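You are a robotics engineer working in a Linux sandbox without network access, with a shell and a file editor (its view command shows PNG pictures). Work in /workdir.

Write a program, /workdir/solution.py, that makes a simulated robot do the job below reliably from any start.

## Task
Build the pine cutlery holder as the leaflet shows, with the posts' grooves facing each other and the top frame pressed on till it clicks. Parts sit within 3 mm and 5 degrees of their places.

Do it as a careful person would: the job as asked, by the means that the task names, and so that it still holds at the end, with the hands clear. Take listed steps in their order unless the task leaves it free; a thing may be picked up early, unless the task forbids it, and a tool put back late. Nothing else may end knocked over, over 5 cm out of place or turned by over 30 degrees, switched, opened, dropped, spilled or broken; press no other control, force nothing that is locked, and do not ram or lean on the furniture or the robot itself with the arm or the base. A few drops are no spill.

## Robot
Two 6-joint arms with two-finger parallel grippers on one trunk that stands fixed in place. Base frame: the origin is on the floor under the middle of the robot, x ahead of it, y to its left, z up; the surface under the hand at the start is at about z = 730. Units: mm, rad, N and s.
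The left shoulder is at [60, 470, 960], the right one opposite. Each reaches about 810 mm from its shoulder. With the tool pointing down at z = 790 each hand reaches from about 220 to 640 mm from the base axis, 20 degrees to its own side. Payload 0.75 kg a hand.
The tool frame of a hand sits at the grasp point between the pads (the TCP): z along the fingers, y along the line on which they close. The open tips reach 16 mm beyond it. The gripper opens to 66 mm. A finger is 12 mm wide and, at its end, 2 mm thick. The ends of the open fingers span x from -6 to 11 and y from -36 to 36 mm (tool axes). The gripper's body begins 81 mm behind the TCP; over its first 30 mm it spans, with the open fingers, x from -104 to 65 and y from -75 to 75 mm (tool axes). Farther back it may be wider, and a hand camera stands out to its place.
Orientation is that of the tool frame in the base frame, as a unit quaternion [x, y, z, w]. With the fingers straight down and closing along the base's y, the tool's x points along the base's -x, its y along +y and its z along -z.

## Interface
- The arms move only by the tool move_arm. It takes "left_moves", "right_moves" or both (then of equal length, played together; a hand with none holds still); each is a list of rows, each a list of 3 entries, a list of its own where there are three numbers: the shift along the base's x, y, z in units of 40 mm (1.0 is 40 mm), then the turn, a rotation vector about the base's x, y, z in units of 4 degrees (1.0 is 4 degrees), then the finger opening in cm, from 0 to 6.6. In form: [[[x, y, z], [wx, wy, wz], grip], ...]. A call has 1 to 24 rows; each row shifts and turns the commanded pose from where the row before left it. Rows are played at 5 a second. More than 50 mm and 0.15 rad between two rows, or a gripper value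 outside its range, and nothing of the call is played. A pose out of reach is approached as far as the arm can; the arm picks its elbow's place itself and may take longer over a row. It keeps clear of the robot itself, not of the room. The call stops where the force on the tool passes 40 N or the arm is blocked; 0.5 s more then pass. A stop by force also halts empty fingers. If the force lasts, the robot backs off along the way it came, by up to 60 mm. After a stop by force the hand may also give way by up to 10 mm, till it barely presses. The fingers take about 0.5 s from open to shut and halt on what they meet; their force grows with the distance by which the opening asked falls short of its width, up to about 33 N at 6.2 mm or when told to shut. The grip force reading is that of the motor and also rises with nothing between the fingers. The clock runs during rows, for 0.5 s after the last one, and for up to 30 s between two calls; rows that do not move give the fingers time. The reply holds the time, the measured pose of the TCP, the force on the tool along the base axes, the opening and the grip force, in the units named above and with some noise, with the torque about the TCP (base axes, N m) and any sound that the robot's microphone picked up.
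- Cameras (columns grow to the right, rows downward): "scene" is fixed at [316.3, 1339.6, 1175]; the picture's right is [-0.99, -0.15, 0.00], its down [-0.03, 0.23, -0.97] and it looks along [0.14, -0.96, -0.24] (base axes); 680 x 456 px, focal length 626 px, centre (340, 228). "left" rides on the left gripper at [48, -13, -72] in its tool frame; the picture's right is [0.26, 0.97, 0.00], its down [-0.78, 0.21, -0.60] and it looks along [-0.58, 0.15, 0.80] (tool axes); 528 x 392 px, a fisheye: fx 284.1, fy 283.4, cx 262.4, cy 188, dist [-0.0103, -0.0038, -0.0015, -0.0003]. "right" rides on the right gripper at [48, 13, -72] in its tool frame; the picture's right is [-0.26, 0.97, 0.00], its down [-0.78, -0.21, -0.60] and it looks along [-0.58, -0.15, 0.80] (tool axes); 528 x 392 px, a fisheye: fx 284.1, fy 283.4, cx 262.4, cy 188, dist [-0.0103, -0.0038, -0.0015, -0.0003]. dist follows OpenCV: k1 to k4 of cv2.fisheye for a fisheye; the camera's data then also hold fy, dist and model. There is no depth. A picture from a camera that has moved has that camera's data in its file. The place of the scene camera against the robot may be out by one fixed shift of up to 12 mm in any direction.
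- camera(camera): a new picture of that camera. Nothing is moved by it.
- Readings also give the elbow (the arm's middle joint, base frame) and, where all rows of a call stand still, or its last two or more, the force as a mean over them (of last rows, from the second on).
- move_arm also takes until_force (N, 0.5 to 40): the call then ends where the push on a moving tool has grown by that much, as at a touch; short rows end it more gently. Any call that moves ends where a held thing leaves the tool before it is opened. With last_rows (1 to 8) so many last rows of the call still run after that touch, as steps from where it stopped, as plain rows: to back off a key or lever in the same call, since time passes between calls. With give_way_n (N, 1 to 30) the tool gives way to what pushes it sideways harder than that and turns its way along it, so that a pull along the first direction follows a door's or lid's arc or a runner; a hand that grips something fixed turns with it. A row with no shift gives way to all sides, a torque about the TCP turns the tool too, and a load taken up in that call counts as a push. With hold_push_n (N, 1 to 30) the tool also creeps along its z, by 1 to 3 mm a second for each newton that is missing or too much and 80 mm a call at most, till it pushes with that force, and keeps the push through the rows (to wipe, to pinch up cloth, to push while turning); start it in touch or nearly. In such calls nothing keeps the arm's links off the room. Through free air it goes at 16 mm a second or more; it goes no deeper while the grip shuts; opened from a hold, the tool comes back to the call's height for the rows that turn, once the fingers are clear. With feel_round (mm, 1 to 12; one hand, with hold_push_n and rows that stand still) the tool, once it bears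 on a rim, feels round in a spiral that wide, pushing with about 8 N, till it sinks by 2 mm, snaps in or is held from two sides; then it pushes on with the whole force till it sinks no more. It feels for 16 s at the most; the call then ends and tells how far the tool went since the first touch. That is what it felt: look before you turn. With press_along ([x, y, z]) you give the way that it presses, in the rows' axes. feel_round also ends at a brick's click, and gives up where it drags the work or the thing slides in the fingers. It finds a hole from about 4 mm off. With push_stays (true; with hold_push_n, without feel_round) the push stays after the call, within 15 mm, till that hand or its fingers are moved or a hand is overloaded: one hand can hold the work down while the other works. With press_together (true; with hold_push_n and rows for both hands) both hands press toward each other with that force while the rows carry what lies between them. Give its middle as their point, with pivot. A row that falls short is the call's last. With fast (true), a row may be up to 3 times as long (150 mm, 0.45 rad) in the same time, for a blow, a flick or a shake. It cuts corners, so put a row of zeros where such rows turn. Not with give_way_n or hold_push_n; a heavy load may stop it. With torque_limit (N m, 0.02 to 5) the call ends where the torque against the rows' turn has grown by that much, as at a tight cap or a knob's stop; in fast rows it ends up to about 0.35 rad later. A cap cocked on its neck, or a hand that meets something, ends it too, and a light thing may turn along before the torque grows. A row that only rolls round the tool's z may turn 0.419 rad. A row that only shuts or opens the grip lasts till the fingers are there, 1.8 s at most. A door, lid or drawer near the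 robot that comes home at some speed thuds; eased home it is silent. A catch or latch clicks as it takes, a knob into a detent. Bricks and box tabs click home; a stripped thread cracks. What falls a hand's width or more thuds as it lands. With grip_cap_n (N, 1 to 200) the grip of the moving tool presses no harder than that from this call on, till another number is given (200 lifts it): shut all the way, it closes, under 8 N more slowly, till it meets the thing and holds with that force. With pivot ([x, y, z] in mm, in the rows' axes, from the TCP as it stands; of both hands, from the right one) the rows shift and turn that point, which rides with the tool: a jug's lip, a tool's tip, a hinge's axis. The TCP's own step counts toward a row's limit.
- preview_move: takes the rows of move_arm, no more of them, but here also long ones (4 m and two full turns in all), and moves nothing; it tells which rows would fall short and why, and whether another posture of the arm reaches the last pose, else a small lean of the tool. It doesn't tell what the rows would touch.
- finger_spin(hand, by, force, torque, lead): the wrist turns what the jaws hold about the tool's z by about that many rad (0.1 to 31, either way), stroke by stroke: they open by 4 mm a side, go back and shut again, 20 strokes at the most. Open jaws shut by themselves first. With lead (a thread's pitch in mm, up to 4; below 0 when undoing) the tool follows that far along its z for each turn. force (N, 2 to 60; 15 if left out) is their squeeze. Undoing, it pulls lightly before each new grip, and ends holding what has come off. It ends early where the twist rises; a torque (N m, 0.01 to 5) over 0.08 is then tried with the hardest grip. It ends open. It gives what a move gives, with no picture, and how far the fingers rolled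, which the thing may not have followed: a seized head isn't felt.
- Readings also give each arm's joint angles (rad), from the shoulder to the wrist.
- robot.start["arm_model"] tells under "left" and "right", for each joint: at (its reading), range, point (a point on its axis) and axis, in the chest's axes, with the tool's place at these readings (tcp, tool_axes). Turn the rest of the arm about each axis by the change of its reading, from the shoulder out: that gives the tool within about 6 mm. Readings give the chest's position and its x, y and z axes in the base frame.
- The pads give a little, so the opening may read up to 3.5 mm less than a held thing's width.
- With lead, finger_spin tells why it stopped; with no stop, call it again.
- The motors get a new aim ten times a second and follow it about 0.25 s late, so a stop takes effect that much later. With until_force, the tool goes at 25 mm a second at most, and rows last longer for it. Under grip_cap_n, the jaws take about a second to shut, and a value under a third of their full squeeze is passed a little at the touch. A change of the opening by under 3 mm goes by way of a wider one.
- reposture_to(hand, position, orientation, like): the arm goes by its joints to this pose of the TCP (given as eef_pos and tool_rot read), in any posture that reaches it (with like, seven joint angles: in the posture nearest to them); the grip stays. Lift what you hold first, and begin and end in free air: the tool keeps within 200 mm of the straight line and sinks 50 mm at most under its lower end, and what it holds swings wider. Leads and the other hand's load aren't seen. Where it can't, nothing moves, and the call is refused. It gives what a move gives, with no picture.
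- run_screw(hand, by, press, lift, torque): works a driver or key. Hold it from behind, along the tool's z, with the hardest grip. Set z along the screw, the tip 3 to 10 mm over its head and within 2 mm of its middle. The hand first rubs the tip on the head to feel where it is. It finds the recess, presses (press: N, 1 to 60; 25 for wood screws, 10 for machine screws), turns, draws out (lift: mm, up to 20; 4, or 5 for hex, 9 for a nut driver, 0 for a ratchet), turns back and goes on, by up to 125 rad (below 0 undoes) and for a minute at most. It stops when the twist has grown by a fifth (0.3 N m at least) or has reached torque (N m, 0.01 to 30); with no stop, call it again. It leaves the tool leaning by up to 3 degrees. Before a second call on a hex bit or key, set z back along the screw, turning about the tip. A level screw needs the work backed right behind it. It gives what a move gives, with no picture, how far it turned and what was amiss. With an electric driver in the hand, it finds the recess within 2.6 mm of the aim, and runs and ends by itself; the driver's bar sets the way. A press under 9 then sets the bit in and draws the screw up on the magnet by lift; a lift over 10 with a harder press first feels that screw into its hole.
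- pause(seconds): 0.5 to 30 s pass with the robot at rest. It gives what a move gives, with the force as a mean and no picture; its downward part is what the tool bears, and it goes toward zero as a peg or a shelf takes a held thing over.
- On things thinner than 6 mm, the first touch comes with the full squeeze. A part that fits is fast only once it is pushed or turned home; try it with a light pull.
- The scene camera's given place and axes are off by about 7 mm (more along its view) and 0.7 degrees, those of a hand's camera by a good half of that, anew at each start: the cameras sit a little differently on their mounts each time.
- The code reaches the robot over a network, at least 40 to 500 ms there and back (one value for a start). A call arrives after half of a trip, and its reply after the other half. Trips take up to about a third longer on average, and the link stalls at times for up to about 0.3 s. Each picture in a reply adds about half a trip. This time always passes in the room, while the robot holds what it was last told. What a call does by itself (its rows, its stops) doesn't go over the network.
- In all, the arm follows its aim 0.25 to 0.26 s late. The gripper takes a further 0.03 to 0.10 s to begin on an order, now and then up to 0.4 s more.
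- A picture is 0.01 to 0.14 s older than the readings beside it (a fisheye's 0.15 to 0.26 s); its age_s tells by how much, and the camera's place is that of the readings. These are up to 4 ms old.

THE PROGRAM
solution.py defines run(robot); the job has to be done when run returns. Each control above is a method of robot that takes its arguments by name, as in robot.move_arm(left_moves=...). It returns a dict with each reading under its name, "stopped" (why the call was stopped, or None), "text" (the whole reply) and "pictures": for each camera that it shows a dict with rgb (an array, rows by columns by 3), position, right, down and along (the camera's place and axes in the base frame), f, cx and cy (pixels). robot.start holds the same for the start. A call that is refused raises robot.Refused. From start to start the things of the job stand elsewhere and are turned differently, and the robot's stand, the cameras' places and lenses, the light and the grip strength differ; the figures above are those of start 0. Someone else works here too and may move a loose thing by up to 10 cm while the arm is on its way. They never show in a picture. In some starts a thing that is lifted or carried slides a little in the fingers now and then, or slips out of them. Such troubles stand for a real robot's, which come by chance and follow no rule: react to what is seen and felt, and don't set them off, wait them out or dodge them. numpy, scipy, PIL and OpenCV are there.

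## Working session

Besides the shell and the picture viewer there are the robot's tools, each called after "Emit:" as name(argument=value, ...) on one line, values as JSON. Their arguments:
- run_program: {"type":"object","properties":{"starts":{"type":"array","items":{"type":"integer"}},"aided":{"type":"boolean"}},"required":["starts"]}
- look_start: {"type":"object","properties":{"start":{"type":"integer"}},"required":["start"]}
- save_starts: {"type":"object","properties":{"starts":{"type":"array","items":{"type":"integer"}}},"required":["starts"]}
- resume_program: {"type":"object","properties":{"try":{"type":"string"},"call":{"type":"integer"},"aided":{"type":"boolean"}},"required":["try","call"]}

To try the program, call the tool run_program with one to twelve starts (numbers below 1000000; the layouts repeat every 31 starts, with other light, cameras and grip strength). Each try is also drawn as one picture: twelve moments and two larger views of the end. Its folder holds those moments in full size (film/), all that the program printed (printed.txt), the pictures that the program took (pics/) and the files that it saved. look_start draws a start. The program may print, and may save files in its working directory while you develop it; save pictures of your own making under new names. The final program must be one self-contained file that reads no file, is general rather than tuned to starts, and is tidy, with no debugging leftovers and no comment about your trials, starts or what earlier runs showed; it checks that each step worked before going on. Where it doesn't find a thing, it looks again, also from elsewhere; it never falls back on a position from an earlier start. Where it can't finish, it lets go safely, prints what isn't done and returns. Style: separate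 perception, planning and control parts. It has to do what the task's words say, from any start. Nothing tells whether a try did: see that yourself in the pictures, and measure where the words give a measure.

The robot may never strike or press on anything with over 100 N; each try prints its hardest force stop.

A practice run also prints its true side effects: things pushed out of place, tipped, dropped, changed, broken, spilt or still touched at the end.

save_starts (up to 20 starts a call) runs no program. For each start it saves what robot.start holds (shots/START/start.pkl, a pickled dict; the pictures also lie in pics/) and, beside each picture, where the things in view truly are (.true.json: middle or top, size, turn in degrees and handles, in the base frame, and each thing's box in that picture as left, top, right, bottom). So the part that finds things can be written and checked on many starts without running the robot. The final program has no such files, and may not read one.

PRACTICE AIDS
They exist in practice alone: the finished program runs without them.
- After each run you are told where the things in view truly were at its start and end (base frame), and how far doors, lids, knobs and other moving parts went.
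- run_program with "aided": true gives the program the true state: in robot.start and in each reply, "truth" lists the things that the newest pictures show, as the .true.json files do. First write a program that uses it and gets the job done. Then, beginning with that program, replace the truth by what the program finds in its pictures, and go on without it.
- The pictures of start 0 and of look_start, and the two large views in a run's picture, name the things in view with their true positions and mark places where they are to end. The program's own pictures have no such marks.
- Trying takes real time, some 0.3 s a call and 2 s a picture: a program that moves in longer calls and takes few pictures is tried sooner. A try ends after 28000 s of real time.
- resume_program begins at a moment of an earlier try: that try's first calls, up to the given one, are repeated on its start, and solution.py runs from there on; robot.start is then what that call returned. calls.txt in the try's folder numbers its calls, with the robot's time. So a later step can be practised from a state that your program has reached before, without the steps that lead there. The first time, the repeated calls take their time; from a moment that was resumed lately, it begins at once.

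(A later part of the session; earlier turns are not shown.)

```bash
cd /workdir/dev; cat src/e_control.py; cat hooks.py; cat hook.py d.sh
```

```text
# ======================================================================================
# Control
# ======================================================================================

STIFFNESS = np.array([60, 240, 220, 45, 70, 12]) * 1e3      # N mm for each rad that a joint is pushed aside
FRICTION = np.array([4, 11, 7, 2, 1.5, 3.5]) * 1e-3         # rad by which a joint trails its aim
LEVERS = np.array([500, 500, 400, 280, 280, 230])           # about how many mm the hand moves for each rad
SLACK = 13.0                                                # mm of command that friction swallows between down and up
NO_FORCE = np.zeros(3)


class Trouble(Exception):
    """A step went wrong in a way that may be put right by trying anew."""


def sag(side, joints):
    """How far the arm's weight turns each joint from its aim."""
    tool, axes, _ = arm_chain(side, joints)
    hand = axes @ np.cross(tool[:3, 2], -Z)
    fore, upper = np.sin(joints[1] + joints[2]), np.sin(joints[1] + .197)
    return 1e-3 * np.array([0, 17 * upper + 10 * fore, 8 * fore + 4 * hand[2], 6 * hand[3], 8 * hand[4], 0])


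def command_for(side, joints, way=0.0, force=NO_FORCE):
    """The command that holds the soft joints at these readings, as they move that way and the fingertips push."""
    tool, axes, points = arm_chain(side, joints)
    give = np.cross(axes, carry(tool, 16 * Z) - points) @ force / STIFFNESS
    return tool_at(side, joints + FRICTION * way - sag(side, joints) + give)


def correction(miss, count, guided):
    """How much of a dab's miss (a shift and a turn) to make up for, after so many dabs before it.

    Small misses are partly chance and count less; tilts too small for the arm are left out. Within a
    gate the part is guided along its x, and a large miss is more likely a touch than the arm's.
    """
    if guided:
        most = np.array([0, 1, 2, DEG, DEG, .5 * DEG])
        miss = np.clip(miss, -most, most)
    gains = np.clip(np.maximum(1 / (1.25 + count), np.abs(miss) / (2.8, 2.8, 4, 2 * DEG, 2 * DEG, 1.5 * DEG)), .4, .9)
    return gains * miss * (np.abs(miss) > (0, 0, 0, .7 * DEG, .7 * DEG, 0))


class Hands:
    """Moves the arms by poses as they truly are, and takes their pictures.

    The robot takes steps of its command and never tells the command itself, so that is kept here and
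    set right by where the arms come to rest.
    """

    def __init__(self, robot, scene):
        self.robot, self.scene, self.reply = robot, scene, robot.start
        self.command = {side: command_for(side, scene.joints[side]) for side in SIDES}
        self.grip, self.white = dict.fromkeys(SIDES, 66.0), dict.fromkeys(SIDES)
        self.clicks = 0

    def call(self, name, **arguments):
        try:
            self.reply = getattr(self.robot, name)(**arguments)
        except self.robot.Refused as refusal:
            raise Trouble(f'{name} was refused ({refusal})') from refusal
        self.scene.joints = {side: read_joints(self.reply, side) for side in SIDES}
        self.clicks += 'snap' in self.reply['text'] or 'click' in self.reply['text']

    def picture(self, side):
        picture = Picture(self.robot.camera(camera=side)['pictures'][side], self.reply, side, self.white[side])
        self.white[side] = picture.white
        self.scene.take_in(picture)
        return picture

    def width(self, side):
        return self.reply[side + '_grip_width']

    def upthrust(self, side):
        return self.reply[side + '_contact_force'][2]

    def readings_for(self, side, tool):
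        return joints_for(side, tool) - self.scene.offsets[side]

    # ---- rows

    def rows_to(self, side, target):
        """The rows of move_arm that take the command to a pose, rounded as the robot rounds them."""
        command = self.command[side]
        shift, spin = target[:3, 3] - command[:3, 3], turn_vector(target[:3, :3] @ command[:3, :3].T)
        count = int(1 + max(np.linalg.norm(shift) / 48, np.linalg.norm(spin) / .145))
        shift, spin = np.round(shift / count, 1), np.round(spin / count, 4)
        self.command[side] = pose(command[:3, 3] + count * shift, turn(count * spin) @ command[:3, :3])
        return [[(shift / 40).tolist(), (spin / (4 * DEG)).tolist(), self.grip[side] / 10]] * count

    def play(self, side, *legs):
        """Plays lists of commands, in as few calls as will not break a list in two."""
        batches = [[]]
        for leg in legs:
            rows = [row for target in leg for row in self.rows_to(side, target)]
            if batches[-1] and len(batches[-1]) + len(rows) > 24:
                batches.append([])
            batches[-1] += rows
        try:
            for rows in [batch[start:start + 24] for batch in batches for start in range(0, len(batch), 24)]:
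                self.call('move_arm', **{side + '_moves': rows})
                if self.reply['stopped'] or 'out of reach' in self.reply['text']:
                    raise Trouble(f"the {side} arm's move ended early: {self.reply['stopped'] or 'out of reach'}")
        except Trouble:
            self.command[side] = tool_at(side, self.scene.joints[side])
            raise

    def set_grip(self, side, opening):
        """Opens or shuts the fingers; once more from where the arm stands if it is too strained for that."""
        self.grip[side] = opening
        try:
            self.play(side, [self.command[side]])
        except Trouble:
            self.play(side, [self.command[side]])

    # ---- moves through the air

    def reposture(self, side, tool):
        """A move by the robot's own planner, after which the command is known for certain."""
        joints = self.readings_for(side, tool)
        command = command_for(side, joints)
        self.call('reposture_to', hand=side, position=command[:3, 3].tolist(), like=np.insert(joints, 2, 0).tolist(),
                  orientation=Rotation.from_matrix(command[:3, :3]).as_quat().tolist())
        self.command[side] = command

    def paced(self, side, tools, speed):
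        """Readings along a way through the poses that starts and ends softly, by about so many mm a row."""
        joints = np.array([self.readings_for(side, tool) for tool in tools])
        marks = np.r_[0, np.cumsum(np.abs(np.diff(joints, axis=0) * LEVERS).max(1) + 1e-6)]
        stations = (1 - np.cos(np.linspace(0, np.pi, int(2.9 + marks[-1] / speed))[1:])) / 2 * marks[-1]
        return np.array([np.interp(stations, marks, column) for column in joints.T]).T

    def follow(self, side, *legs, force=NO_FORCE, learn=.7):
        """Takes the joints along lists of readings, leading each in the way that it has to go."""
        commands, last, way = [], self.scene.joints[side], np.zeros(6)
        for leg in legs:
            commands.append([])
            for joints in leg:
                moving = np.abs(joints - last) * LEVERS > .6
                way, last = np.where(moving, np.sign(joints - last), way), np.where(moving, joints, last)
                commands[-1].append(command_for(side, joints, way, force))
        commands[-1] += 2 * commands[-1][-1:] + [command_for(side, joints, .3 * way, force)]
        self.play(side, *commands)
        missed = learn * np.abs(way) * (self.scene.joints[side] - joints)
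        self.command[side] = self.command[side] @ invert(tool_at(side, joints)) @ tool_at(side, joints + missed)

    def glide(self, side, tool, speed=15.0, **options):
        start = self.scene.pose(side)
        self.follow(side, self.paced(side, [blend(start, tool, share) for share in np.linspace(0, 1, 6)], speed), **options)

    def hang(self, side):
        """How far below the TCP the fingers or what they hold may reach."""
        return max([25.0] + [self.scene.pose(side)[2, 3] - carry(self.scene.pose(body), body.shape.skin)[:, 2].min()
                             for body in self.scene.bodies() if body.parent == side])

    def rise(self, side):
        tool = self.scene.pose(side)
        self.follow(side, self.paced(side, self.way_up(side, tool), 8))

    def way_up(self, side, tool):
        """Poses from this one up to where the hand and its load pass over all that stands on the table."""
        return [lifted(side, tool, height) for height in np.linspace(0, max(0, TRAVEL_Z + self.hang(side) - tool[2, 3]), 6)]

    def travel(self, side, tool):
        up, down = self.way_up(side, self.scene.pose(side)), self.way_up(side, tool)
        legs = [leg for leg in (up, [up[-1], down[-1]], down[::-1]) if leg[0] is up[-1] or leg[0][2, 3] != leg[-1][2, 3]]
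        self.follow(side, *[self.paced(side, leg, 28) for leg in legs])

    # ---- moves in touch

    @staticmethod
    def approach(side, target, lift=DAB_LIFT):
        """The commands by which a dab comes to its target from so far above: swinging in, then straight down."""
        run_up = about_z(bearing(side, target[:3, 3])) @ (-12, -9, 0)
        falls = np.linspace(0, lift, int(1 + lift / 2.1))
        return [pose(target[:3, 3] + (lift - fall) * Z + swing * run_up, about_z(1.2 * DEG * swing) @ target[:3, :3])
                for fall, swing in zip(falls, np.maximum(0, 1 - falls / SLACK) ** 1.5)]

    def dab_command(self, side, tool):
        """The command with which a dab should end at this pose."""
        joints, lead = self.readings_for(side, tool), np.zeros(6)
        for step in np.diff(joints_for(side, np.array(2 * self.approach(side, tool_at(side, joints)))), axis=0):
            lead = np.clip(lead + step, -FRICTION, FRICTION)
        return command_for(side, joints, lead / FRICTION)

    def dab(self, side, tool, lift):
        """Goes up, swings out and in again, and comes slowly down to a pose.

        Friction then acts alike each time, so that the miss of one dab corrects the next.
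        """
        way = self.approach(side, self.dab_command(side, tool), lift)
        up = raised(self.command[side], way[0][2, 3] - self.command[side][2, 3])
        self.play(side, [up, up] + way)

    def creep(self, side, tool):
        """Goes on down from a dab, slowly."""
        start, target = self.command[side], self.dab_command(side, tool)
        shares = np.linspace(0, 1, int(2 + np.linalg.norm(offset(start, target)[:3]) / 1.7))[1:]
        self.play(side, [blend(start, target, share) for share in shares])

    def shift_height(self, side, change, speed=4.0, aside=0.0):
        """Moves the command straight up or down, or a little aslant."""
        shares = np.linspace(0, 1, int(2 + abs(change) / speed))[1:]
        self.play(side, [pose(share * (change * Z + aside)) @ self.command[side] for share in shares])


# dev instrumentation: logging, overlays, checkpoints
import os, traceback
_print=print
def print(*a,**k):
    if 'file' not in k and a and isinstance(a[0],str) and not a[0].startswith('['):
        log(*a); Dev.line+=f' <{Dev.robot.n}:{a[0].replace("Setback: ","").replace("The holder is built, and its top frame has clicked on.","OK").replace("the ","")}>'; return
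    _print(*a,**k)
def extra(o): return [l[:150] for l in o['text'].split('\n') if l.strip() and not l.startswith(('left_','right_','time','chest','left joints','right joints')) and 'stops so far' not in l]
class Dev: idx=[]; amounts=[]; dz=''; line=''; ims=[]; sheets=0; robot=None; job=None; quiet=open('detail.txt','w')
def log(*a): print(f"[{Dev.robot.n} t{Dev.job.hands.reply['time']:.0f}]",*a,file=Dev.quiet,flush=True)
def say(*a): log(*a); print(f"[{Dev.robot.n} t{Dev.job.hands.reply['time']:.0f}]",*a)
def f6(v): return ' '.join(f'{x:.2f}' for x in np.r_[v[:3],v[3:]/DEG])
def flush_ims(force=False):
    if len(Dev.ims)>=12 or (force and Dev.ims): sheet(Dev.ims,4,f'ov{Dev.sheets:02d}.jpg'); Dev.sheets+=1; Dev.ims=[]
def hook(cls,name,after=None,before=None):
    f=getattr(cls,name)
    def g(self,*a,**k):
        if before: before(self,*a,**k)
        r=f(self,*a,**k)
        if after: after(self,r,*a,**k)
        return r
    setattr(cls,name,g)
def sup(S,p,b): r,e,t=S.support(p,b); return f'{b.name}:{r}/{e:.2f}/{t:.2f}'
def shoot(j,text):
    Dev.ims.append(draw(j.scene,Dev.pic,1,text=f'{Dev.robot.n} {text}')); Dev.idx.append(Dev.robot.n); flush_ims()
hook(Hands,'picture',lambda h,r,side:setattr(Dev,'pic',r))
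hook(Scene,'let_move',lambda S,r,b,a:Dev.amounts.append(f'{b.name[0]}{a:.0f}'))
def took(): a=','.join(Dev.amounts); Dev.amounts=[]; return a
def a_inspect(j,r,side,body):
    who=sys._getframe(2).f_code.co_name; shoot(j,who); log('look',who,f'ov{Dev.sheets}',r,sup(j.scene,Dev.pic,body),sup(j.scene,Dev.pic,body.root()),took(),*([f'proud {offset(j.kit.slots[body],body.local)[2]:.1f}'] if who=='release' and body.parent is j.kit.base else []))
hook(Job,'inspect',a_inspect)
def hook_always(cls,name,after,before=None):
    f=getattr(cls,name)
    def g(self,*a,**k):
        if before: before(self,*a,**k)
        try: return f(self,*a,**k)
        finally: after(self,*a,**k)
    setattr(cls,name,g)
def a_hold(j,t,picture=None):
    if picture is None: shoot(j,'hold'); log('look pick held',f6(offset(PADS,t.part.local@t.grasp@PADS)),sup(j.scene,Dev.pic,t.part),took())
hook_always(Job,'check_hold',a_hold)
def a_locate(S,r,p,body,*a,**k):
    log('locate',body.name,r,*([f6(offset(pose(),S.pose(body))),sup(S,p,body)] if r else [])); shoot(Dev.job,f'locate {body.name} {r}')
hook(Scene,'locate',a_locate)
def a_watch(j,t,*a,**k):
    o=j.hands.reply; r=Dev.pic; shoot(j,'watch')
    log(' ',sys._getframe(2).f_code.co_name,Dev.dz,f'h {j.height(t):.1f}','seen',f6(j.miss(t)),'| read',Dev.read,'| held',f6(offset(pose(8*Z),t.part.local@t.grasp@pose(8*Z))),'| F',np.round(o[t.side+'_contact_force']),f'{j.scene.merit(r,[t.part]):.2f} {j.scene.merit(r,j.scene.family(j.kit.base)):.2f}',took())
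hook_always(Job,'watch',a_watch,lambda j,t,*a,**k:setattr(Dev,'read',' '.join(f'{x:.1f}' for x in j.miss(t)[:3])))
fb=lambda b:f'({b[0,3]:.0f},{b[1,3]:.0f},{yaw_of(b)/DEG:.0f})'
def b_push(j,push,side,tools): checkpoint(j); b=j.kit.base.local; Dev.line+=f' P{side[0]}{lean_of(tools[0])}'; log('== push',side,lean_of(tools[0]),'at',push.point[:2],fb(b),'->',fb(b@push.motion[-1]))
hook(Job,'push_base',None,b_push)
def b_slide(j,t,way): b_fit(j,t); Dev.line+=f' [S{t.side[0]}{lean_of(t.grasp)}{t.place.name[0]}]'; log('== slide',fb(way[0]),'->',fb(way[-1]))
hook(Job,'slide_base',lambda j,r,t,way:log('slid to',fb(j.kit.base.local),'final',f6(offset(t.slot,t.part.local))),b_slide)
def b_fit(j,t): checkpoint(j); Dev.t=t; Dev.dz=''; Dev.dabs=Dev.tries=0; log('==',t.place.name,t.side,t.part.name,'lean',lean_of(t.grasp),'at',t.grasp[:3,3].round(),'slot',t.slot[:2,3],f'cost {t.cost:.1f}',f'tip {offset(t.grasp,t.pickup)[3:]/DEG}'); Dev.line+=' T'*(not np.allclose(t.grasp,t.pickup))
def a_fit(j,r,t): Dev.line+='' if abs(h:=Dev.pitch)<6 else f' ~{h:.0f}'; Dev.line+=f' {t.place.name[0]}{t.side[0]}{lean_of(t.grasp)}:{Dev.dabs}'+(f'b{Dev.tries}' if Dev.tries else ''); log('fitted',t.place.name,'dabs',Dev.dabs,'blocked',Dev.tries,'final',f6(offset(t.slot,t.part.local)),sup(j.scene,Dev.pic,t.part))
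hook(Job,'fit_part',a_fit,b_fit)
hook(Job,'release',lambda j,r,t:setattr(Dev,'line',Dev.line+(f' proud{j.miss(t)[2]:.0f}' if j.miss(t)[2]>2.5 else '')),lambda j,t:setattr(Dev,'pitch',offset(PADS,t.part.local@t.grasp@PADS)[4]/DEG))
hook(Hands,'dab',lambda *a:(setattr(Dev,'dabs',Dev.dabs+1),setattr(Dev,'dz',''),log('  dab',f6(Dev.job.miss(Dev.t)))))
hook(Aim,'blocked_at',lambda *a:(setattr(Dev,'tries',Dev.tries+1),log('   blocked',a[2].height,'mates',carry(nudge(a[4]),a[0].place.mates)[:,2].round(1),'-> aim',a[0].point*(1,1,1/DEG))))
hook(Hands,'creep',lambda *a:setattr(Dev,'dz',''))
hook(Hands,'shift_height',lambda h,r,side,c,*a,**k:setattr(Dev,'dz',f'dz {c:.1f}'))
hook(Hands,'set_grip',lambda h,r,side,o: o==0 and log('shut',h.width(side),h.reply[side+'_grasp_force']))
PLACES=sum(LEAFLET,[])
def checkpoint(j):
    if j.held: return
    S=j.scene; nm=lambda p:p.name if isinstance(p,Body) else p
    pickle.dump(dict(nodes=[(nm(n.parent),n.local,n.known) for n in S.nodes],S={k:v for k,v in vars(S).items() if k in('joints','joints_seen','offsets','covariance')},
        H={k:v for k,v in vars(j.hands).items() if k not in('robot','scene','reply')},filled={PLACES.index(p):b.name for p,b in j.kit.filled.items()},
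        P={k:v for k,v in vars(j.planner).items() if k not in('kit','scene')},J={k:v for k,v in vars(j).items() if k not in('scene','hands','kit','planner','held','inside')},time=j.hands.reply['time'],n=Dev.robot.n),open(f'cp{Dev.robot.n}.pkl','wb'))
def load_checkpoint(j,fn):
    d=pickle.load(open(fn,'rb')); S=j.scene; B={n.name:n for n in S.nodes}
    for n,(p,l,k) in zip(S.nodes,d['nodes']): n.parent,n.local,n.known=B.get(p,p),l,k
    vars(S).update(d['S']); vars(j.hands).update(d['H']); vars(j).update(d['J']); j.kit.filled={PLACES[i]:B[n] for i,n in d['filled'].items()}
    for b in j.kit.racks:
        if b.parent in j.kit.boards: j.kit.shelve(b)
    for p,b in j.kit.filled.items(): j.kit.settle(p,min(p.slots,key=lambda own:np.abs(own-b.local)[:3,:3].sum()),b)
    j.planner=Planner(j.kit); vars(j.planner).update(d['P']); return d
class Spy2(Spy):
    def __getattr__(self,name):
        f=getattr(self.r,name)
        def g(**a):
            o=f(**a); self.n+=1; self.log.append((name,a,{k:v for k,v in o.items() if k!='pictures'}))
            if name!='camera' and (extra(o) or o['stopped']): log('   !',o['stopped'] or '',extra(o)); Dev.line+=' !'+';'.join(e.replace('heard: ','')[:50] for e in extra(o))
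            return o
        return g
def run(robot):
    Dev.robot=robot=Spy2(robot); robot.log=[]; Dev.job=j=Job(robot); t=time.time()
    try:
        if robot.start['time']>1:
            d=load_checkpoint(j,open('/workdir/dev/resume.txt').read().strip()); robot.n=d['n']; say('resumed',d['time'])
            for nm in('back_off','take_stock'): setattr(j,nm,lambda nm=nm:delattr(j,nm))
        globals().get('experiment',Job.build)(j)
    except Exception: say(traceback.format_exc()[-900:])
    finally: flush_ims(True); robot.dump(); pickle.dump(Dev.idx,open('ovidx.pkl','wb')); say(Dev.line,f'| cpu {time.process_time():.0f}s')
exec(open('/workdir/dev/tools.py').read())
exec(open('/workdir/dev/hooks.py').read())
#!/bin/bash
# dev/d.sh 031_196 from to
f=/workdir/runs/${1/_/_start}/detail.txt
awk -v a=$2 -v b=$3 '{n=substr($1,2)+0} n>=a && n<=b' $f | grep -v "\]   dab [-0-9]" | sed 's/| read[^|]*//; s/ t[0-9]*\]/]/; s/carry_over/carry/; s/push_home/push/; s/   */ /g' | cut -c1-${4:-200}
```

```bash
cd /workdir/dev; cat src/f_job.py
```

```text
# ======================================================================================
# The job
# ======================================================================================

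PARKED = {side: hand_pose((250, 470 * SIGN[side], 1080)) for side in SIDES}
OUTLOOKS = [(400, 270), (300, 180), (500, 180), (300, 400), (500, 400), (400, -270)]
ALL_ROUND, HALF_ROUND = np.arange(-180, 180, 10) * DEG, np.arange(-90, 90, 10) * DEG


class Job:
    def __init__(self, robot):
        self.scene = Scene({side: read_joints(robot.start, side) for side in SIDES})
        self.hands, self.kit = Hands(robot, self.scene), Kit(self.scene)
        self.planner, self.out = None, set(SIDES)
        self.held = None        # the transfer whose part is in the fingers
        self.inside = None      # the transfer whose part is well within its fit, but not known to be home

    # ---- looking

    def inspect(self, side, body):
        """Fits a thing that is not in a hand to a new picture. Tells whether that shows it; None if it cannot."""
        picture = self.hands.picture(side)
        self.scene.track(picture, body.root(), (0, 6, 25), body)
        return self.scene.shows(picture, body)

    def use(self, side):
        """Gets the other arm out of this one's way."""
        if OTHER[side] in self.out:
            self.hands.travel(OTHER[side], PARKED[OTHER[side]])
        self.out = {side}

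    def view(self, side, point, swing, distance):
        """A picture of a point from above, to which nothing is fitted yet."""
        self.use(side)
        self.hands.travel(side, view_of(side, point, swing, distance, self.hands.hang(side)))
        if not (self.held and self.held.side == side):
            self.hands.set_grip(side, 66)
        return self.hands.picture(side)

    def search(self, body, centre, radius, yaws, side=None):
        """Finds a thing near a point, looking from several sides if need be."""
        first, last_seen = side or nearer_side(centre), body.local
        for side, swing, farther in ((first, 0, 0), (first, 35, 40), (first, -35, 40), (OTHER[first], 0, 40), (first, 0, 120)):
            self.scene.forget(body)
            picture = self.view(side, centre, swing * DEG, 200 + radius + body.shape.size + farther)
            self.scene.fit(picture, [member for board in self.kit.boards for member in self.scene.family(board)])
            if self.scene.locate(picture, body, centre, radius, yaws):
                return picture
        self.scene.put(body, None, last_seen, spread(5, .2, .1, 3))
        raise Trouble(f'the {body.name} was not found')

    def find_board(self, board, sign):
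        self.scene.forget(board)
        for x, y in OUTLOOKS:
            centre = np.array([x, sign * y, TABLE_Z])
            side = nearer_side(centre)
            picture = self.view(side, centre, -bearing(side, centre), 480)
            if self.scene.fit_mount(picture) and self.scene.locate(picture, board, centre, 180, ALL_ROUND):
                return self.search(board, board.local[:3, 3], 108, yaw_of(board.local) + HALF_ROUND[7:12])
        raise Trouble(f'the {board.name} was not found')

    def survey(self):
        kit = self.kit
        for side in sorted(SIDES, key=lambda side: -SIGN[side] * self.scene.pose(side)[1, 3]):
            self.hands.reposture(side, PARKED[side])
        self.out = set()
        self.find_board(kit.boards[1], -1)
        self.search(kit.frame, carry(kit.boards[1].local, np.array([80, 20, BOARD_THICKNESS])), 120, HALF_ROUND)
        self.find_board(kit.boards[0], 1)
        self.search(kit.base, np.mean([board.local[:3, 3] for board in kit.boards], axis=0) + 20 * X, 130, HALF_ROUND)
        self.planner = Planner(kit)

    def take_stock(self):
        """Finds all loose things anew, near where they were last seen."""
        for body in (*self.kit.boards, self.kit.frame, self.kit.base):
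            if body.parent is None:
                self.search(body, body.local[:3, 3], 120, yaw_of(body.local) + HALF_ROUND)

    # ---- bringing the base within reach

    def push_base(self, push, side, tools):
        base, hands = self.kit.base, self.hands
        planned = self.scene.pose(base)
        self.use(side)
        hands.set_grip(side, 0)
        hands.travel(side, raised(tools[0], 40))
        if self.inspect(side, base) is False:
            raise Trouble('the base is not where it was')
        tools = self.scene.pose(base) @ invert(planned) @ tools
        hands.glide(side, tools[0], 8)
        way = tools[-1][:3, 3] - tools[0][:3, 3]
        hands.follow(side, hands.paced(side, tools, 6), force=way / np.linalg.norm(way), learn=0)
        hands.glide(side, pose(-8 * way / np.linalg.norm(way) + 4 * Z) @ self.scene.pose(side), learn=0)
        expected = self.scene.pose(base) @ push.motion[-1]
        self.search(base, expected[:3, 3], 54, yaw_of(expected) + HALF_ROUND[5:14], side)

    def slide_base(self, handle, way):
        """Slides the base along a way by one of its parts, then sets that part straight in its fit again."""
        side, base, hands, scene = handle.side, self.kit.base, self.hands, self.scene
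        self.inside = handle
        self.pick(handle, 3)
        for leg in way, way[[-1, -1, -1]]:
            hold = invert(scene.pose(base)) @ scene.pose(side)
            bent = leg @ [blend(invert(leg[0]) @ scene.pose(base), pose(), share) for share in np.linspace(0, 1, len(leg))]
            try:
                hands.follow(side, hands.paced(side, bent @ hold, 8), learn=0)
            finally:
                moved = scene.pose(side) @ invert(hold)
                scene.put(base, None, upright(*moved[:2, 3], base.local[2, 3], yaw_of(moved)), spread(1.5, .3, .1, .5))
                scene.let_swing(base, handle.slot[:3, 3], 6 * DEG if handle.part.shape is POST else 1.5 * DEG)
            self.watch(handle, give=4)
            if np.abs(offset(way[-1], scene.pose(base)) / (4, 4, 4, 1, 1, 4 * DEG)).max() < 1:
                break
        for _ in range(4):
            if np.abs(self.miss(handle)[3:]).max() < 1.2 * DEG:
                break
            hands.glide(side, self.tool_for(handle, 4), 5, learn=0)
            self.watch(handle, give=4)
        self.seat(handle)

    # ---- taking a part to its place

    def pick(self, transfer, lift):
        side, part, hands, scene = transfer.side, transfer.part, self.hands, self.scene
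        grasp = lambda: scene.pose(part) @ transfer.pickup
        self.use(side)
        hands.grip[side] = opening_for(transfer.width)
        hands.travel(side, lifted(side, grasp(), 60))
        if not self.inspect(side, part):
            raise Trouble(f'the {transfer.place.name} is not where it was')
        for attempt in range(4):
            hands.glide(side, grasp(), 9)
            self.inspect(side, part)
            if np.abs(offset(grasp(), scene.pose(side)) / (2.5, 1.2, 3, DEG, 2 * DEG, DEG)).max() < 1:
                break
        hands.set_grip(side, 0)
        if not -3.8 < hands.width(side) - transfer.width < 2.5:
            raise Trouble(f'the fingers shut to {hands.width(side)} mm on the {transfer.place.name}')
        self.held, transfer.pickup, transfer.origin = transfer, transfer.grasp, transfer.origin or self.kit.origin(part)
        self.kit.unsettle(part)
        scene.grip(part, side, transfer.grasp)
        hands.glide(side, raised(scene.pose(side), lift), 5, learn=0)
        self.check_hold(transfer)

    def seat_of(self, transfer):
        return self.kit.seat(transfer.holder, transfer.place, transfer.slot)

    def miss(self, transfer):
        """The part's shift and turn from its seat."""
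        return offset(self.seat_of(transfer), self.scene.pose(transfer.part))

    def height(self, transfer):
        """How high the highest of the part's mates is above its seat."""
        return carry(nudge(self.miss(transfer)), transfer.place.mates)[:, 2].max()

    def tool_for(self, transfer, height, miss=np.zeros(6)):
        """The tool's pose that has the held part so high above its seat, and off it by a shift and a turn."""
        return self.seat_of(transfer) @ raised(nudge(miss), height) @ invert(transfer.part.local)

    def watch(self, transfer, give=1.0):
        """Looks at the held part and the holder, which may have given way since the last look."""
        picture = self.hands.picture(transfer.side)
        shaded = transfer.part.shape is FRAME and self.height(transfer) < 25
        merit = self.scene.track(picture, transfer.holder, (.3 * give,) if shaded else (1.3 * give, 10, 25))
        self.check_hold(transfer, picture)
        if not shaded and merit is not None and merit < .42:
            raise Trouble(f'the {transfer.holder.name} is not where it should be')

    def check_hold(self, transfer, picture=None):
        """Fits the held part to a picture; to a new one with more doubt, as after lifting it."""
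        amounts = (0, 10, 35) if picture else (4, 12, 35)
        merit = self.scene.track(picture or self.hands.picture(transfer.side), transfer.part, amounts, origin=invert(transfer.grasp))
        if merit is not None and merit < .35:
            raise Trouble(f'the {transfer.place.name} is not in the fingers as it should be')

    def carry_over(self, transfer):
        """Brings the part over its place. The frame would hide the holder, so it stops short first for a look."""
        side, place = transfer.side, transfer.place
        above = lambda: lifted(side, self.tool_for(transfer, place.hover), 23)
        short, give = pose(110 * above()[:3, 0] * (1, 1, 0)) @ above(), 4
        self.use(side)
        if transfer.part.shape is FRAME and reaches(side, short) and self.planner.in_room(short[None], 66.0):
            self.hands.travel(side, short)
            self.watch(transfer, give)
            give = 1
        self.hands.travel(side, above())
        self.watch(transfer, give)
        self.hands.glide(side, self.tool_for(transfer, place.hover + 4), 6)
        self.watch(transfer)

    def dab(self, transfer, level, aim, lead, extra):
        """Dabs to one of the place's stops and looks. Returns what the arm missed its aim by."""
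        stop = transfer.place.stops[level] + extra
        self.hands.dab(transfer.side, self.tool_for(transfer, stop, aim.at(0) + lead), DAB_LIFT + max(0, transfer.place.hover - stop))
        strayed = self.miss(transfer) - aim.at(stop)
        strayed[2] = self.height(transfer) - stop
        self.watch(transfer)
        return strayed

    def lower(self, transfer, level, aim, lead):
        """Lowers the part gently from one stop to the next. Tells whether it passed the gate between them."""
        gate, stop = transfer.place.gates[level], transfer.place.stops[level + 1]
        tried = self.miss(transfer)
        for height in stop, stop - 2.5:
            self.hands.creep(transfer.side, self.tool_for(transfer, height, aim.at(0) + lead))
            self.watch(transfer)
            depth = gate.height - self.height(transfer)
            if depth > 2.2:
                return True
            if depth < .7:
                break
        aim.blocked_at(gate, tried, self.miss(transfer))
        return False

    def enter(self, transfer):
        """Lines the part up over each gate of its fit and lowers it through, anew till it is in.

        The lead is what the arm has to aim off by, as its dabs have shown.
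        """
        place, aim, lead, level = transfer.place, Aim(transfer.place), np.zeros(6), 0
        for attempt in range(48):
            strayed = self.dab(transfer, level, aim, lead, 2.5 * (attempt == 0))
            if level and self.height(transfer) > place.stops[level] + 3:
                level -= 1
                continue
            lead -= correction(strayed, attempt, level > 0)
            while aim.allows(place.gates[level], self.miss(transfer)) and self.lower(transfer, level, aim, lead):
                level += 1
                if level == len(place.gates):
                    return
        raise Trouble(f'the {place.name} did not go in')

    def push_home(self, transfer):
        """Pushes the part down its fit, keeping it on its line, till it bears on something; the frame till it clicks."""
        side, place, hands = transfer.side, transfer.place, self.hands
        free, pressed, stride = hands.upthrust(side), 0.0, 8
        silent = lambda: place.clicks and not hands.clicks
        while pressed < 11 + 12 * silent() and (pressed < 1.5 or hands.upthrust(side) - free < 6 + 12 * silent()):
            height, (x, y, *_) = self.height(transfer), self.miss(transfer)
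            step = min(stride, max(height, 0) + 3.5)
            aside = self.seat_of(transfer)[:3, :3] @ np.clip((-.7 * x, -.7 * y, 0), -1.5, 1.5)
            hands.shift_height(side, -step, aside=aside * (height > 8))
            self.watch(transfer, give=2)
            sank = height - self.height(transfer)
            pressed = pressed + step - sank if sank < .4 * step or height - sank < 1 else 0.0
            free, stride = min(free, hands.upthrust(side)), 4 if pressed else min(stride + 6, 20)
            if not silent() and self.miss(transfer)[2] < max(place.mouth - 12, 5):
                self.inside = transfer
        if not self.inside:
            raise Trouble(f'the {place.name} stuck on its way down')
        hands.shift_height(side, min(pressed, 8) + SLACK / 2, 8)

    def settle(self, transfer, proud):
        if transfer.holder is self.kit.base:
            self.kit.settle(transfer.place, transfer.slot, transfer.part, proud)
        else:
            self.kit.shelve(transfer.part)

    def let_go(self, transfer):
        self.settle(transfer, max(self.miss(transfer)[2], 0))
        self.held = None
        self.hands.set_grip(transfer.side, opening_for(transfer.width))

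    def release(self, transfer):
        """Lets the part go and looks at it."""
        side, scene = transfer.side, self.scene
        self.let_go(transfer)
        self.hands.glide(side, lifted(side, scene.pose(side), 55), 10, learn=0)
        scene.loosen(transfer.holder, spread(1, 0, 0, .7))
        if self.inspect(side, transfer.part) is False:
            raise Trouble(f'the {transfer.place.name} does not stand in its place')

    def is_home(self, transfer):
        """Whether a part that was let go was last seen right down in its fit."""
        proud = self.miss(transfer)[2]
        home = proud < 2.5 or transfer.part.shape is FRAME
        self.settle(transfer, 0 if home else proud)
        return home

    def seat(self, transfer):
        """Pushes the part home and lets it go; takes it anew if it then stands proud."""
        for _ in range(3):
            if not self.held:
                self.pick(transfer, 0)
            self.push_home(transfer)
            self.release(transfer)
            if self.is_home(transfer):
                self.inside = None
                return
        raise Trouble(f'the {transfer.place.name} does not go right down')

    def fit_part(self, transfer):
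        if not self.held:
            self.pick(transfer, GRASPS[transfer.part.shape].lift_out)
        self.carry_over(transfer)
        self.hands.clicks = 0
        self.enter(transfer)
        self.seat(transfer)

    # ---- the whole

    def advance(self):
        """Fits the next part, after moving the base if that makes it much easier."""
        planner = self.planner
        for moves in range(0 if self.held else 8):
            if not self.kit.filled and (push := planner.plan_push()):
                self.push_base(*push)
            elif self.kit.filled and (slide := planner.plan_slide(1 + moves)):
                self.slide_base(*slide)
            else:
                break
        transfer = self.held or planner.plan_transfer()
        if not transfer:
            planner.shun()
            raise Trouble(f'no arm can fit the {self.kit.steps_left()[0][0].name}')
        self.fit_part(transfer)

    def back_off(self):
        """Takes the hands up out of the work. A part that is well within its fit stays there."""
        hands, held = self.hands, self.held
        if held and (self.inside or held.place.clicks and hands.clicks):
            self.let_go(held)
        elif held and hands.width(held.side) < held.width - 3.8:
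            self.held = None
            self.kit.shelve(held.part)
        for side in self.out:
            if not (self.held and self.held.side == side) and hands.grip[side] == 0 and hands.width(side) > 1.5:
                hands.set_grip(side, opening_for(hands.width(side)))
            hands.rise(side)

    def assemble(self):
        """Goes through the leaflet, from its start or from where a setback left the work."""
        if self.planner:
            self.back_off()
            self.take_stock()
            if self.inside and not self.is_home(self.inside):
                self.seat(self.inside)
            self.inside = None
        else:
            self.survey()
        while self.kit.steps_left():
            self.advance()

    def withdraw(self):
        """Puts back a part that is still in the fingers, and takes the hands away."""
        self.back_off()
        if self.held:
            self.held.turn_back()
            self.fit_part(self.held)
        for side in self.out:
            self.hands.travel(side, PARKED[side])

    def build(self):
        built, clear = persist(self.assemble, 14), persist(self.withdraw, 3)
        undone = [f'fitting a {place.name}' for step in self.kit.steps_left() for place in step]
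        if not built and not undone:
            undone.append('checking the finished holder')
        if not clear:
            undone.append('taking the hands clear')
        print(f"Not done: {', '.join(undone)}." if undone else 'The holder is built, and its top frame has clicked on.')


def persist(task, tries):
    """Does a task, taking it up again after each setback. Tells whether it got done."""
    for _ in range(tries):
        try:
            task()
            return True
        except Trouble as trouble:
            print(f'Setback: {trouble}.')
    return False


def run(robot):
    Job(robot).build()
```

```bash
cd /workdir/dev; sed -n 1,300p src/c_perception.py
```

```text
# ======================================================================================
# Perception
# ======================================================================================


def read_joints(reply, side):
    return joints_for(side, pose(reply[side + '_eef_pos'], Rotation.from_quat(reply[side + '_tool_rot']).as_matrix()))


class Picture:
    """One picture of a hand's camera, with the arms' readings at that moment."""

    def __init__(self, data, reply, side, white=None):
        self.side, self.rgb = side, data['rgb']
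        self.focal, self.centre = np.array([data['f'], data['fy']]), np.array([data['cx'], data['cy']])
        self.distortion = data['dist']
        self.joints = {s: read_joints(reply, s) for s in SIDES}
        self.opening = {s: reply[s + '_grip_width'] for s in SIDES}
        self.smooth = cv2.GaussianBlur(self.rgb.astype(np.float32), (0, 0), .6)
        self.white = self.table_colour() if white is None else white
        self.open = self.clear = np.ones(self.rgb.shape[:2], bool)
        self.cues = {}

    def chroma(self):
        light = np.log(cv2.GaussianBlur(self.smooth, (0, 0), .8) + 4)
        return np.dstack([light[..., 0] - light[..., 1], light[..., 1] - light[..., 2]])

    def table_colour(self):
        """The chroma of the bright yellowish table top, against which the camera's colour cast is taken out."""
        chroma, green = self.chroma(), self.smooth[..., 1]
        yellowish = chroma[..., 1] > .18
        return np.median(chroma[yellowish & (green >= np.percentile(green[yellowish], 50))], axis=0) \
            if yellowish.mean() > .05 else None

    def project(self, points):
        """Pixels of points in the camera's frame."""
        off_axis = np.hypot(points[..., 0], points[..., 1]) + 1e-9
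        angle = np.arctan2(off_axis, points[..., 2])
        square, k = np.minimum(angle * angle, 2), self.distortion
        radius = angle * (1 + square * (k[0] + square * (k[1] + square * (k[2] + square * k[3]))))
        return points[..., :2] * (radius / off_axis)[..., None] * self.focal + self.centre

    def cells(self, pixels):
        height, width = self.clear.shape
        return np.clip(pixels[..., 1] + .5, 0, height - 1).astype(int), np.clip(pixels[..., 0] + .5, 0, width - 1).astype(int)

    def beside(self, pieces):
        """The pixels that are clear of the picture's rim and of these convex pieces (in the camera's frame)."""
        covered = np.zeros(self.clear.shape, np.uint8)
        for piece in pieces:
            points = between_corners(piece, 7)
            points = points[points[:, 2] > .2 * np.linalg.norm(points, axis=1)]
            if len(points) > 2:
                cv2.fillConvexPoly(covered, cv2.convexHull(self.project(points).round().astype(np.int32)), 1)
        covered[[0, -1]] = covered[:, [0, -1]] = 1
        rows, columns = np.indices(covered.shape)
        covered[np.hypot(columns - self.centre[0], rows - self.centre[1]) > 290] = 1
        return cv2.dilate(covered, np.ones((7, 7))) == 0

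    def cue_maps(self, blur):
        """Per pixel: how strongly and which way an edge runs (2 maps), and how like each material it is (-1 to 1)."""
        if 0 not in self.cues:
            light = np.log(self.smooth + 12)
            gx, gy = cv2.Sobel(light, -1, 1, 0) / 8, cv2.Sobel(light, -1, 0, 1) / 8
            energy = (gx * gx + gy * gy).sum(2) + .035 ** 2
            chroma = self.chroma() - (self.white if self.white is not None else (.07, .32))
            yellow = chroma[..., 1]
            red = chroma[..., 0] - .24 * yellow
            ramp = lambda value, width: np.clip(value / width, -1, 1)
            pine = np.minimum.reduce([ramp(red - .018, .015), ramp(.1 - red, .03), ramp(yellow + .08, .05)])
            grey = np.minimum(ramp(-.05 - red, .025), ramp(-.18 - yellow, .06))
            maps = [(gy * gy - gx * gx).sum(2) / energy, -2 * (gx * gy).sum(2) / energy,
                    pine, ramp(red - .1, .03), grey]
            self.cues[0] = np.dstack(maps).astype(np.float32)
        if blur not in self.cues:
            self.cues[blur] = cv2.GaussianBlur(self.cues[0] * self.clear[..., None], (0, 0), blur, borderType=cv2.BORDER_CONSTANT)
            self.cues[blur][..., :2] *= np.sqrt(blur)
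        return self.cues[blur]

    def likeness(self, marks, frames, blur):
        """How well the picture bears out the marks, for each of the frames that carry them into the camera's."""
        points, directions, spots, materials = marks
        maps, frames = self.cue_maps(blur), frames.astype(np.float32)
        pixels = self.project(carry(frames, points))
        run = self.project(carry(frames, points + directions)) - pixels
        u, v, edge = run[..., 0], run[..., 1], maps[self.cells(pixels)]
        length = np.hypot(u, v) + 1e-6
        along = (edge[..., 0] * (u * u - v * v) + edge[..., 1] * 2 * u * v) / length
        return along.sum(1) / length.sum(1) + .5 * maps[self.cells(self.project(carry(frames, spots))) + (1 + materials,)].mean(1)

    def find_edges(self, points, directions, runs, reach, strong=12):
        """For each run of points (in the camera's frame), how far across it the picture's edge lies.

        Returns each run's first index, its middle, the pixels that it moves across itself for each mm
        along the camera's axes, the edge's offset in pixels, and how plain that edge is (0 to 1).
        """
        pixels = self.project(points)
        along = self.project(points + .1 * directions) - pixels
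        length = np.linalg.norm(along, axis=1)
        along /= length[:, None] + 1e-9
        across = along[:, ::-1] * (-1, 1)
        gains = np.stack([((self.project(points + .05 * axis) - pixels) * across).sum(1) / .05 for axis in np.eye(3)], 1)
        stations = np.arange(-reach - 1.5, reach + 1.6, .5)
        profile = 0
        for shift in (-.7, .7):
            grid = (pixels + shift * along)[:, None] + stations[:, None] * across[:, None]
            profile += cv2.remap(self.smooth, grid.astype(np.float32), None, cv2.INTER_CUBIC, borderMode=cv2.BORDER_REPLICATE) / 2
        first = np.flatnonzero(np.r_[True, np.diff(runs) != 0])
        count = np.diff(np.r_[first, len(runs)])
        mean = lambda values: (np.add.reduceat(values, first).T / count).T
        profile = np.maximum(mean(profile), 1)
        slope = np.linalg.norm(profile[:, 2:] - profile[:, :-2], axis=2)
        stations = stations[2:-2]
        peaks = (slope[:, 1:-1] >= slope[:, 2:]) & (slope[:, 1:-1] > slope[:, :-2])
        merit = peaks * np.minimum(slope[:, 1:-1], strong) * np.exp(-.5 * (stations / (.6 * reach)) ** 2)
        best, rows = merit.argmax(1), np.arange(len(first))
        before, top, after = (slope[rows, best + k] for k in range(3))
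        shifts = stations[best] + .25 * (before - after) / np.minimum(before - 2 * top + after, -1e-6)
        plain = (merit.max(1) > 0) * np.clip((top - 2) / 6, 0, 1) * np.minimum(mean(length) * count * 4, 1)
        return first, mean(points), mean(gains), shifts, plain


class Body:
    """Something with a pose: in the room (no parent), on another body, or on a hand (parent 'left' or 'right').

    A body that is held by its parent stays near a home pose; its play is the covariance about that.
    """

    def __init__(self, name, shape, slot):
        self.name, self.shape, self.slot = name, shape, slice(slot, slot + 6)
        self.parent, self.local, self.known = None, np.eye(4), False
        self.home = self.play = None

    def root(self):
        return self.parent.root() if isinstance(self.parent, Body) else self


def spread(shift, height, tilt, yaw):
    """Standard deviations of a pose in its own frame, from mm and degrees."""
    return np.array([shift, shift, height, tilt * DEG, tilt * DEG, yaw * DEG])


SLIP = np.array([.1, .02, .14, .07 * DEG, .2 * DEG, .04 * DEG])     # how a part moves between the pads, in their frame
SLIDING = np.array([1, 0, 1, 0, 1, 0])                              # which of those motions last; the pads undo the others


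class Scene:
    """Where everything is, kept by a Kalman filter that is fed with the edges in the hands' pictures.

    Besides the bodies' poses it keeps what the arms' readings miss: an offset for each joint, which
    drifts as the arm moves, and the way each camera sits on its hand.
    """

    def __init__(self, joints):
        self.joints, self.joints_seen = dict(joints), dict(joints)
        self.offsets = {side: np.zeros(6) for side in SIDES}
        self.offset_slot = {side: slice(6 * k, 6 * k + 6) for k, side in enumerate(SIDES)}
        self.covariance = np.diag(np.tile([.01, .012, .015, .04, .04, .05], 2) ** 2)
        self.nodes, self.random = [], np.random.default_rng(0)
        self.cameras = {side: self.add(side + ' camera', None) for side in SIDES}
        for side, camera in self.cameras.items():
            self.put(camera, side, camera_mount(side), spread(3, 4.5, .35, .45))

    # ---- bookkeeping

    def add(self, name, shape):
        self.nodes.append(Body(name, shape, len(self.covariance)))
        self.covariance = np.pad(self.covariance, (0, 6))
        self.loosen(self.nodes[-1], np.ones(6))
        return self.nodes[-1]

    def put(self, body, parent, local, deviations, tied=False):
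        body.parent, body.local, body.known = parent, local, True
        body.home, body.play = (local, np.diag(np.square(deviations))) if tied else (None, None)
        self.covariance[body.slot] = self.covariance[:, body.slot] = 0
        self.loosen(body, deviations)

    def loosen(self, body, deviations):
        self.covariance[body.slot, body.slot] += np.diag(np.square(deviations) + 1e-10)

    def grip(self, body, side, grasp):
        """Takes a body to be in a hand by about this grasp, centred and squared by the pads."""
        self.put(body, side, self.slid(invert(grasp), invert(self.pose(side)) @ self.pose(body)), np.zeros(6), tied=True)
        body.play = self.slip(body, (.5, .3, .5, .3 * DEG, .8 * DEG, .3 * DEG))
        self.covariance[body.slot, body.slot] += body.play

    @staticmethod
    def slid(local, towards):
        """A held body's pose after sliding between the pads as near as it can to another."""
        return PADS @ nudge(offset(PADS, towards @ invert(local) @ PADS) * SLIDING) @ invert(PADS) @ local

    @staticmethod
    def slip(body, deviations):
        """The covariance of a held body's pose for deviations in the pads' frame."""
        motion = twists_of(invert(body.local) @ PADS) * deviations
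        return motion @ motion.T

    def let_move(self, body, amount):
        """Allows for a body having slid between the pads; or on the table, with the readings being farther off too."""
        if body.parent in SIDES:
            self.covariance[body.slot, body.slot] += self.slip(body, np.minimum(amount, (99, 10, 99, 10, 99, 10)) * SLIP)
        else:
            self.loosen(body, amount * spread(.3, 0, 0, .22))

    def let_swing(self, body, pivot, angle):
        """Allows for a body having turned on the table about a point of its own."""
        motion = twists_of(pose(pivot))[:, 5] * angle
        self.covariance[body.slot, body.slot] += np.outer(motion, motion)

    def rattle(self, share=.25):
        """Forgets a share of what is known of held bodies' poses beyond that they are near their homes."""
        kept = np.sqrt(1 - share)
        for body in [body for body in self.nodes if body.home is not None]:
            body.local = blend(body.home, body.local, kept)
            self.covariance[body.slot] *= kept
            self.covariance[:, body.slot] *= kept
            self.covariance[body.slot, body.slot] += share * body.play

    def let_drift(self, side, amount):
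        """Allows for an arm's offsets having changed as on a way of so many rad."""
        slot = self.offset_slot[side]
        self.covariance[slot, slot] += np.diag(np.square([.001, .002, .002, .003, .003, .003]) * amount)

    def forget(self, body):
        body.known = False

    def bodies(self):
        return [body for body in self.nodes if body.shape and body.known and body.root().known]

    def family(self, head):
        return [body for body in self.bodies() if body is head or body.parent is head]

    def save(self):
        return dict(self.offsets), [(node.parent, node.local, node.known) for node in self.nodes], self.covariance.copy()

    def restore(self, saved, step=None):
        """Goes back to saved poses, or to those moved by a step of the filter's state."""
        step = np.zeros(len(self.covariance)) if step is None else step
        self.offsets = {side: saved[0][side] + step[self.offset_slot[side]] for side in SIDES}
        for node, (parent, local, known) in zip(self.nodes, saved[1]):
            node.parent, node.local, node.known = parent, local @ nudge(step[node.slot]), known
        self.covariance = saved[2].copy()

    def pose(self, node, joints=None):
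        """The true pose of a body or of a hand's tool."""
        if node is None:
            return np.eye(4)
        if node in SIDES:
            return tool_at(node, (joints or self.joints)[node] + self.offsets[node])
        return self.pose(node.parent, joints) @ node.local

    def twists(self, node, joints):
        """How each entry of the filter's state moves a body or a tool."""
        if isinstance(node, Body):
            result = self.twists(node.parent, joints)
            result[:, node.slot] = twists_of(self.pose(node, joints))
            return result
        result = np.zeros((6, len(self.covariance)))
        if node:
            _, axes, points = arm_chain(node, joints[node] + self.offsets[node])
            result[:, self.offset_slot[node]] = np.c_[np.cross(points, axes), axes].T
        return result

    def sighting(self, picture, body):
        """A body's pose in a picture's camera frame, and how the filter's state moves it there."""
        camera = self.cameras[picture.side]
        to_camera = invert(self.pose(camera, picture.joints))
        motion = twists_of(to_camera) @ (self.twists(body, picture.joints) - self.twists(camera, picture.joints))
        return to_camera @ self.pose(body, picture.joints), motion

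    # ---- what a picture should show

    def take_in(self, picture):
        """Allows for what may have changed since the last picture, and masks the grippers."""
        self.rattle()
        for side in SIDES:
            self.let_drift(side, np.linalg.norm(picture.joints[side] - self.joints_seen[side]) + .02)
        self.joints_seen = dict(picture.joints)
        self.mask(picture)

    def mask(self, picture):
        """Marks which pixels are clear of the other hand (open), and of the camera's own fingers too (clear)."""
        side, other = picture.side, OTHER[picture.side]
        to_camera = invert(self.pose(self.cameras[side], picture.joints))
        own, others = ([carry(to_camera @ self.pose(hand, picture.joints), piece) for piece in pieces] for hand, pieces in (
            (side, gripper_pieces(picture.opening[side])[0]), (other, sum(gripper_pieces(picture.opening[other]), []))))
        picture.open = picture.beside(others)
        picture.clear, picture.cues = picture.open & picture.beside(own), {}

    def in_sight(self, picture, body, points):
        """The indices of those points on a body that the picture should show."""
        camera = self.cameras[picture.side]
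        eye = self.pose(camera, picture.joints)
        points = carry(self.pose(body, picture.joints), points)
        seen = carry(invert(eye), points)
        cells = picture.cells(picture.project(seen))
        index = np.flatnonzero(picture.open[cells])
        index = index[picture.clear[cells][index] | ~fingers_hide(camera.local[:3, 3], carry(camera.local, seen[index]), picture.opening[picture.side])]
        for other in self.bodies():
            if len(index):
```

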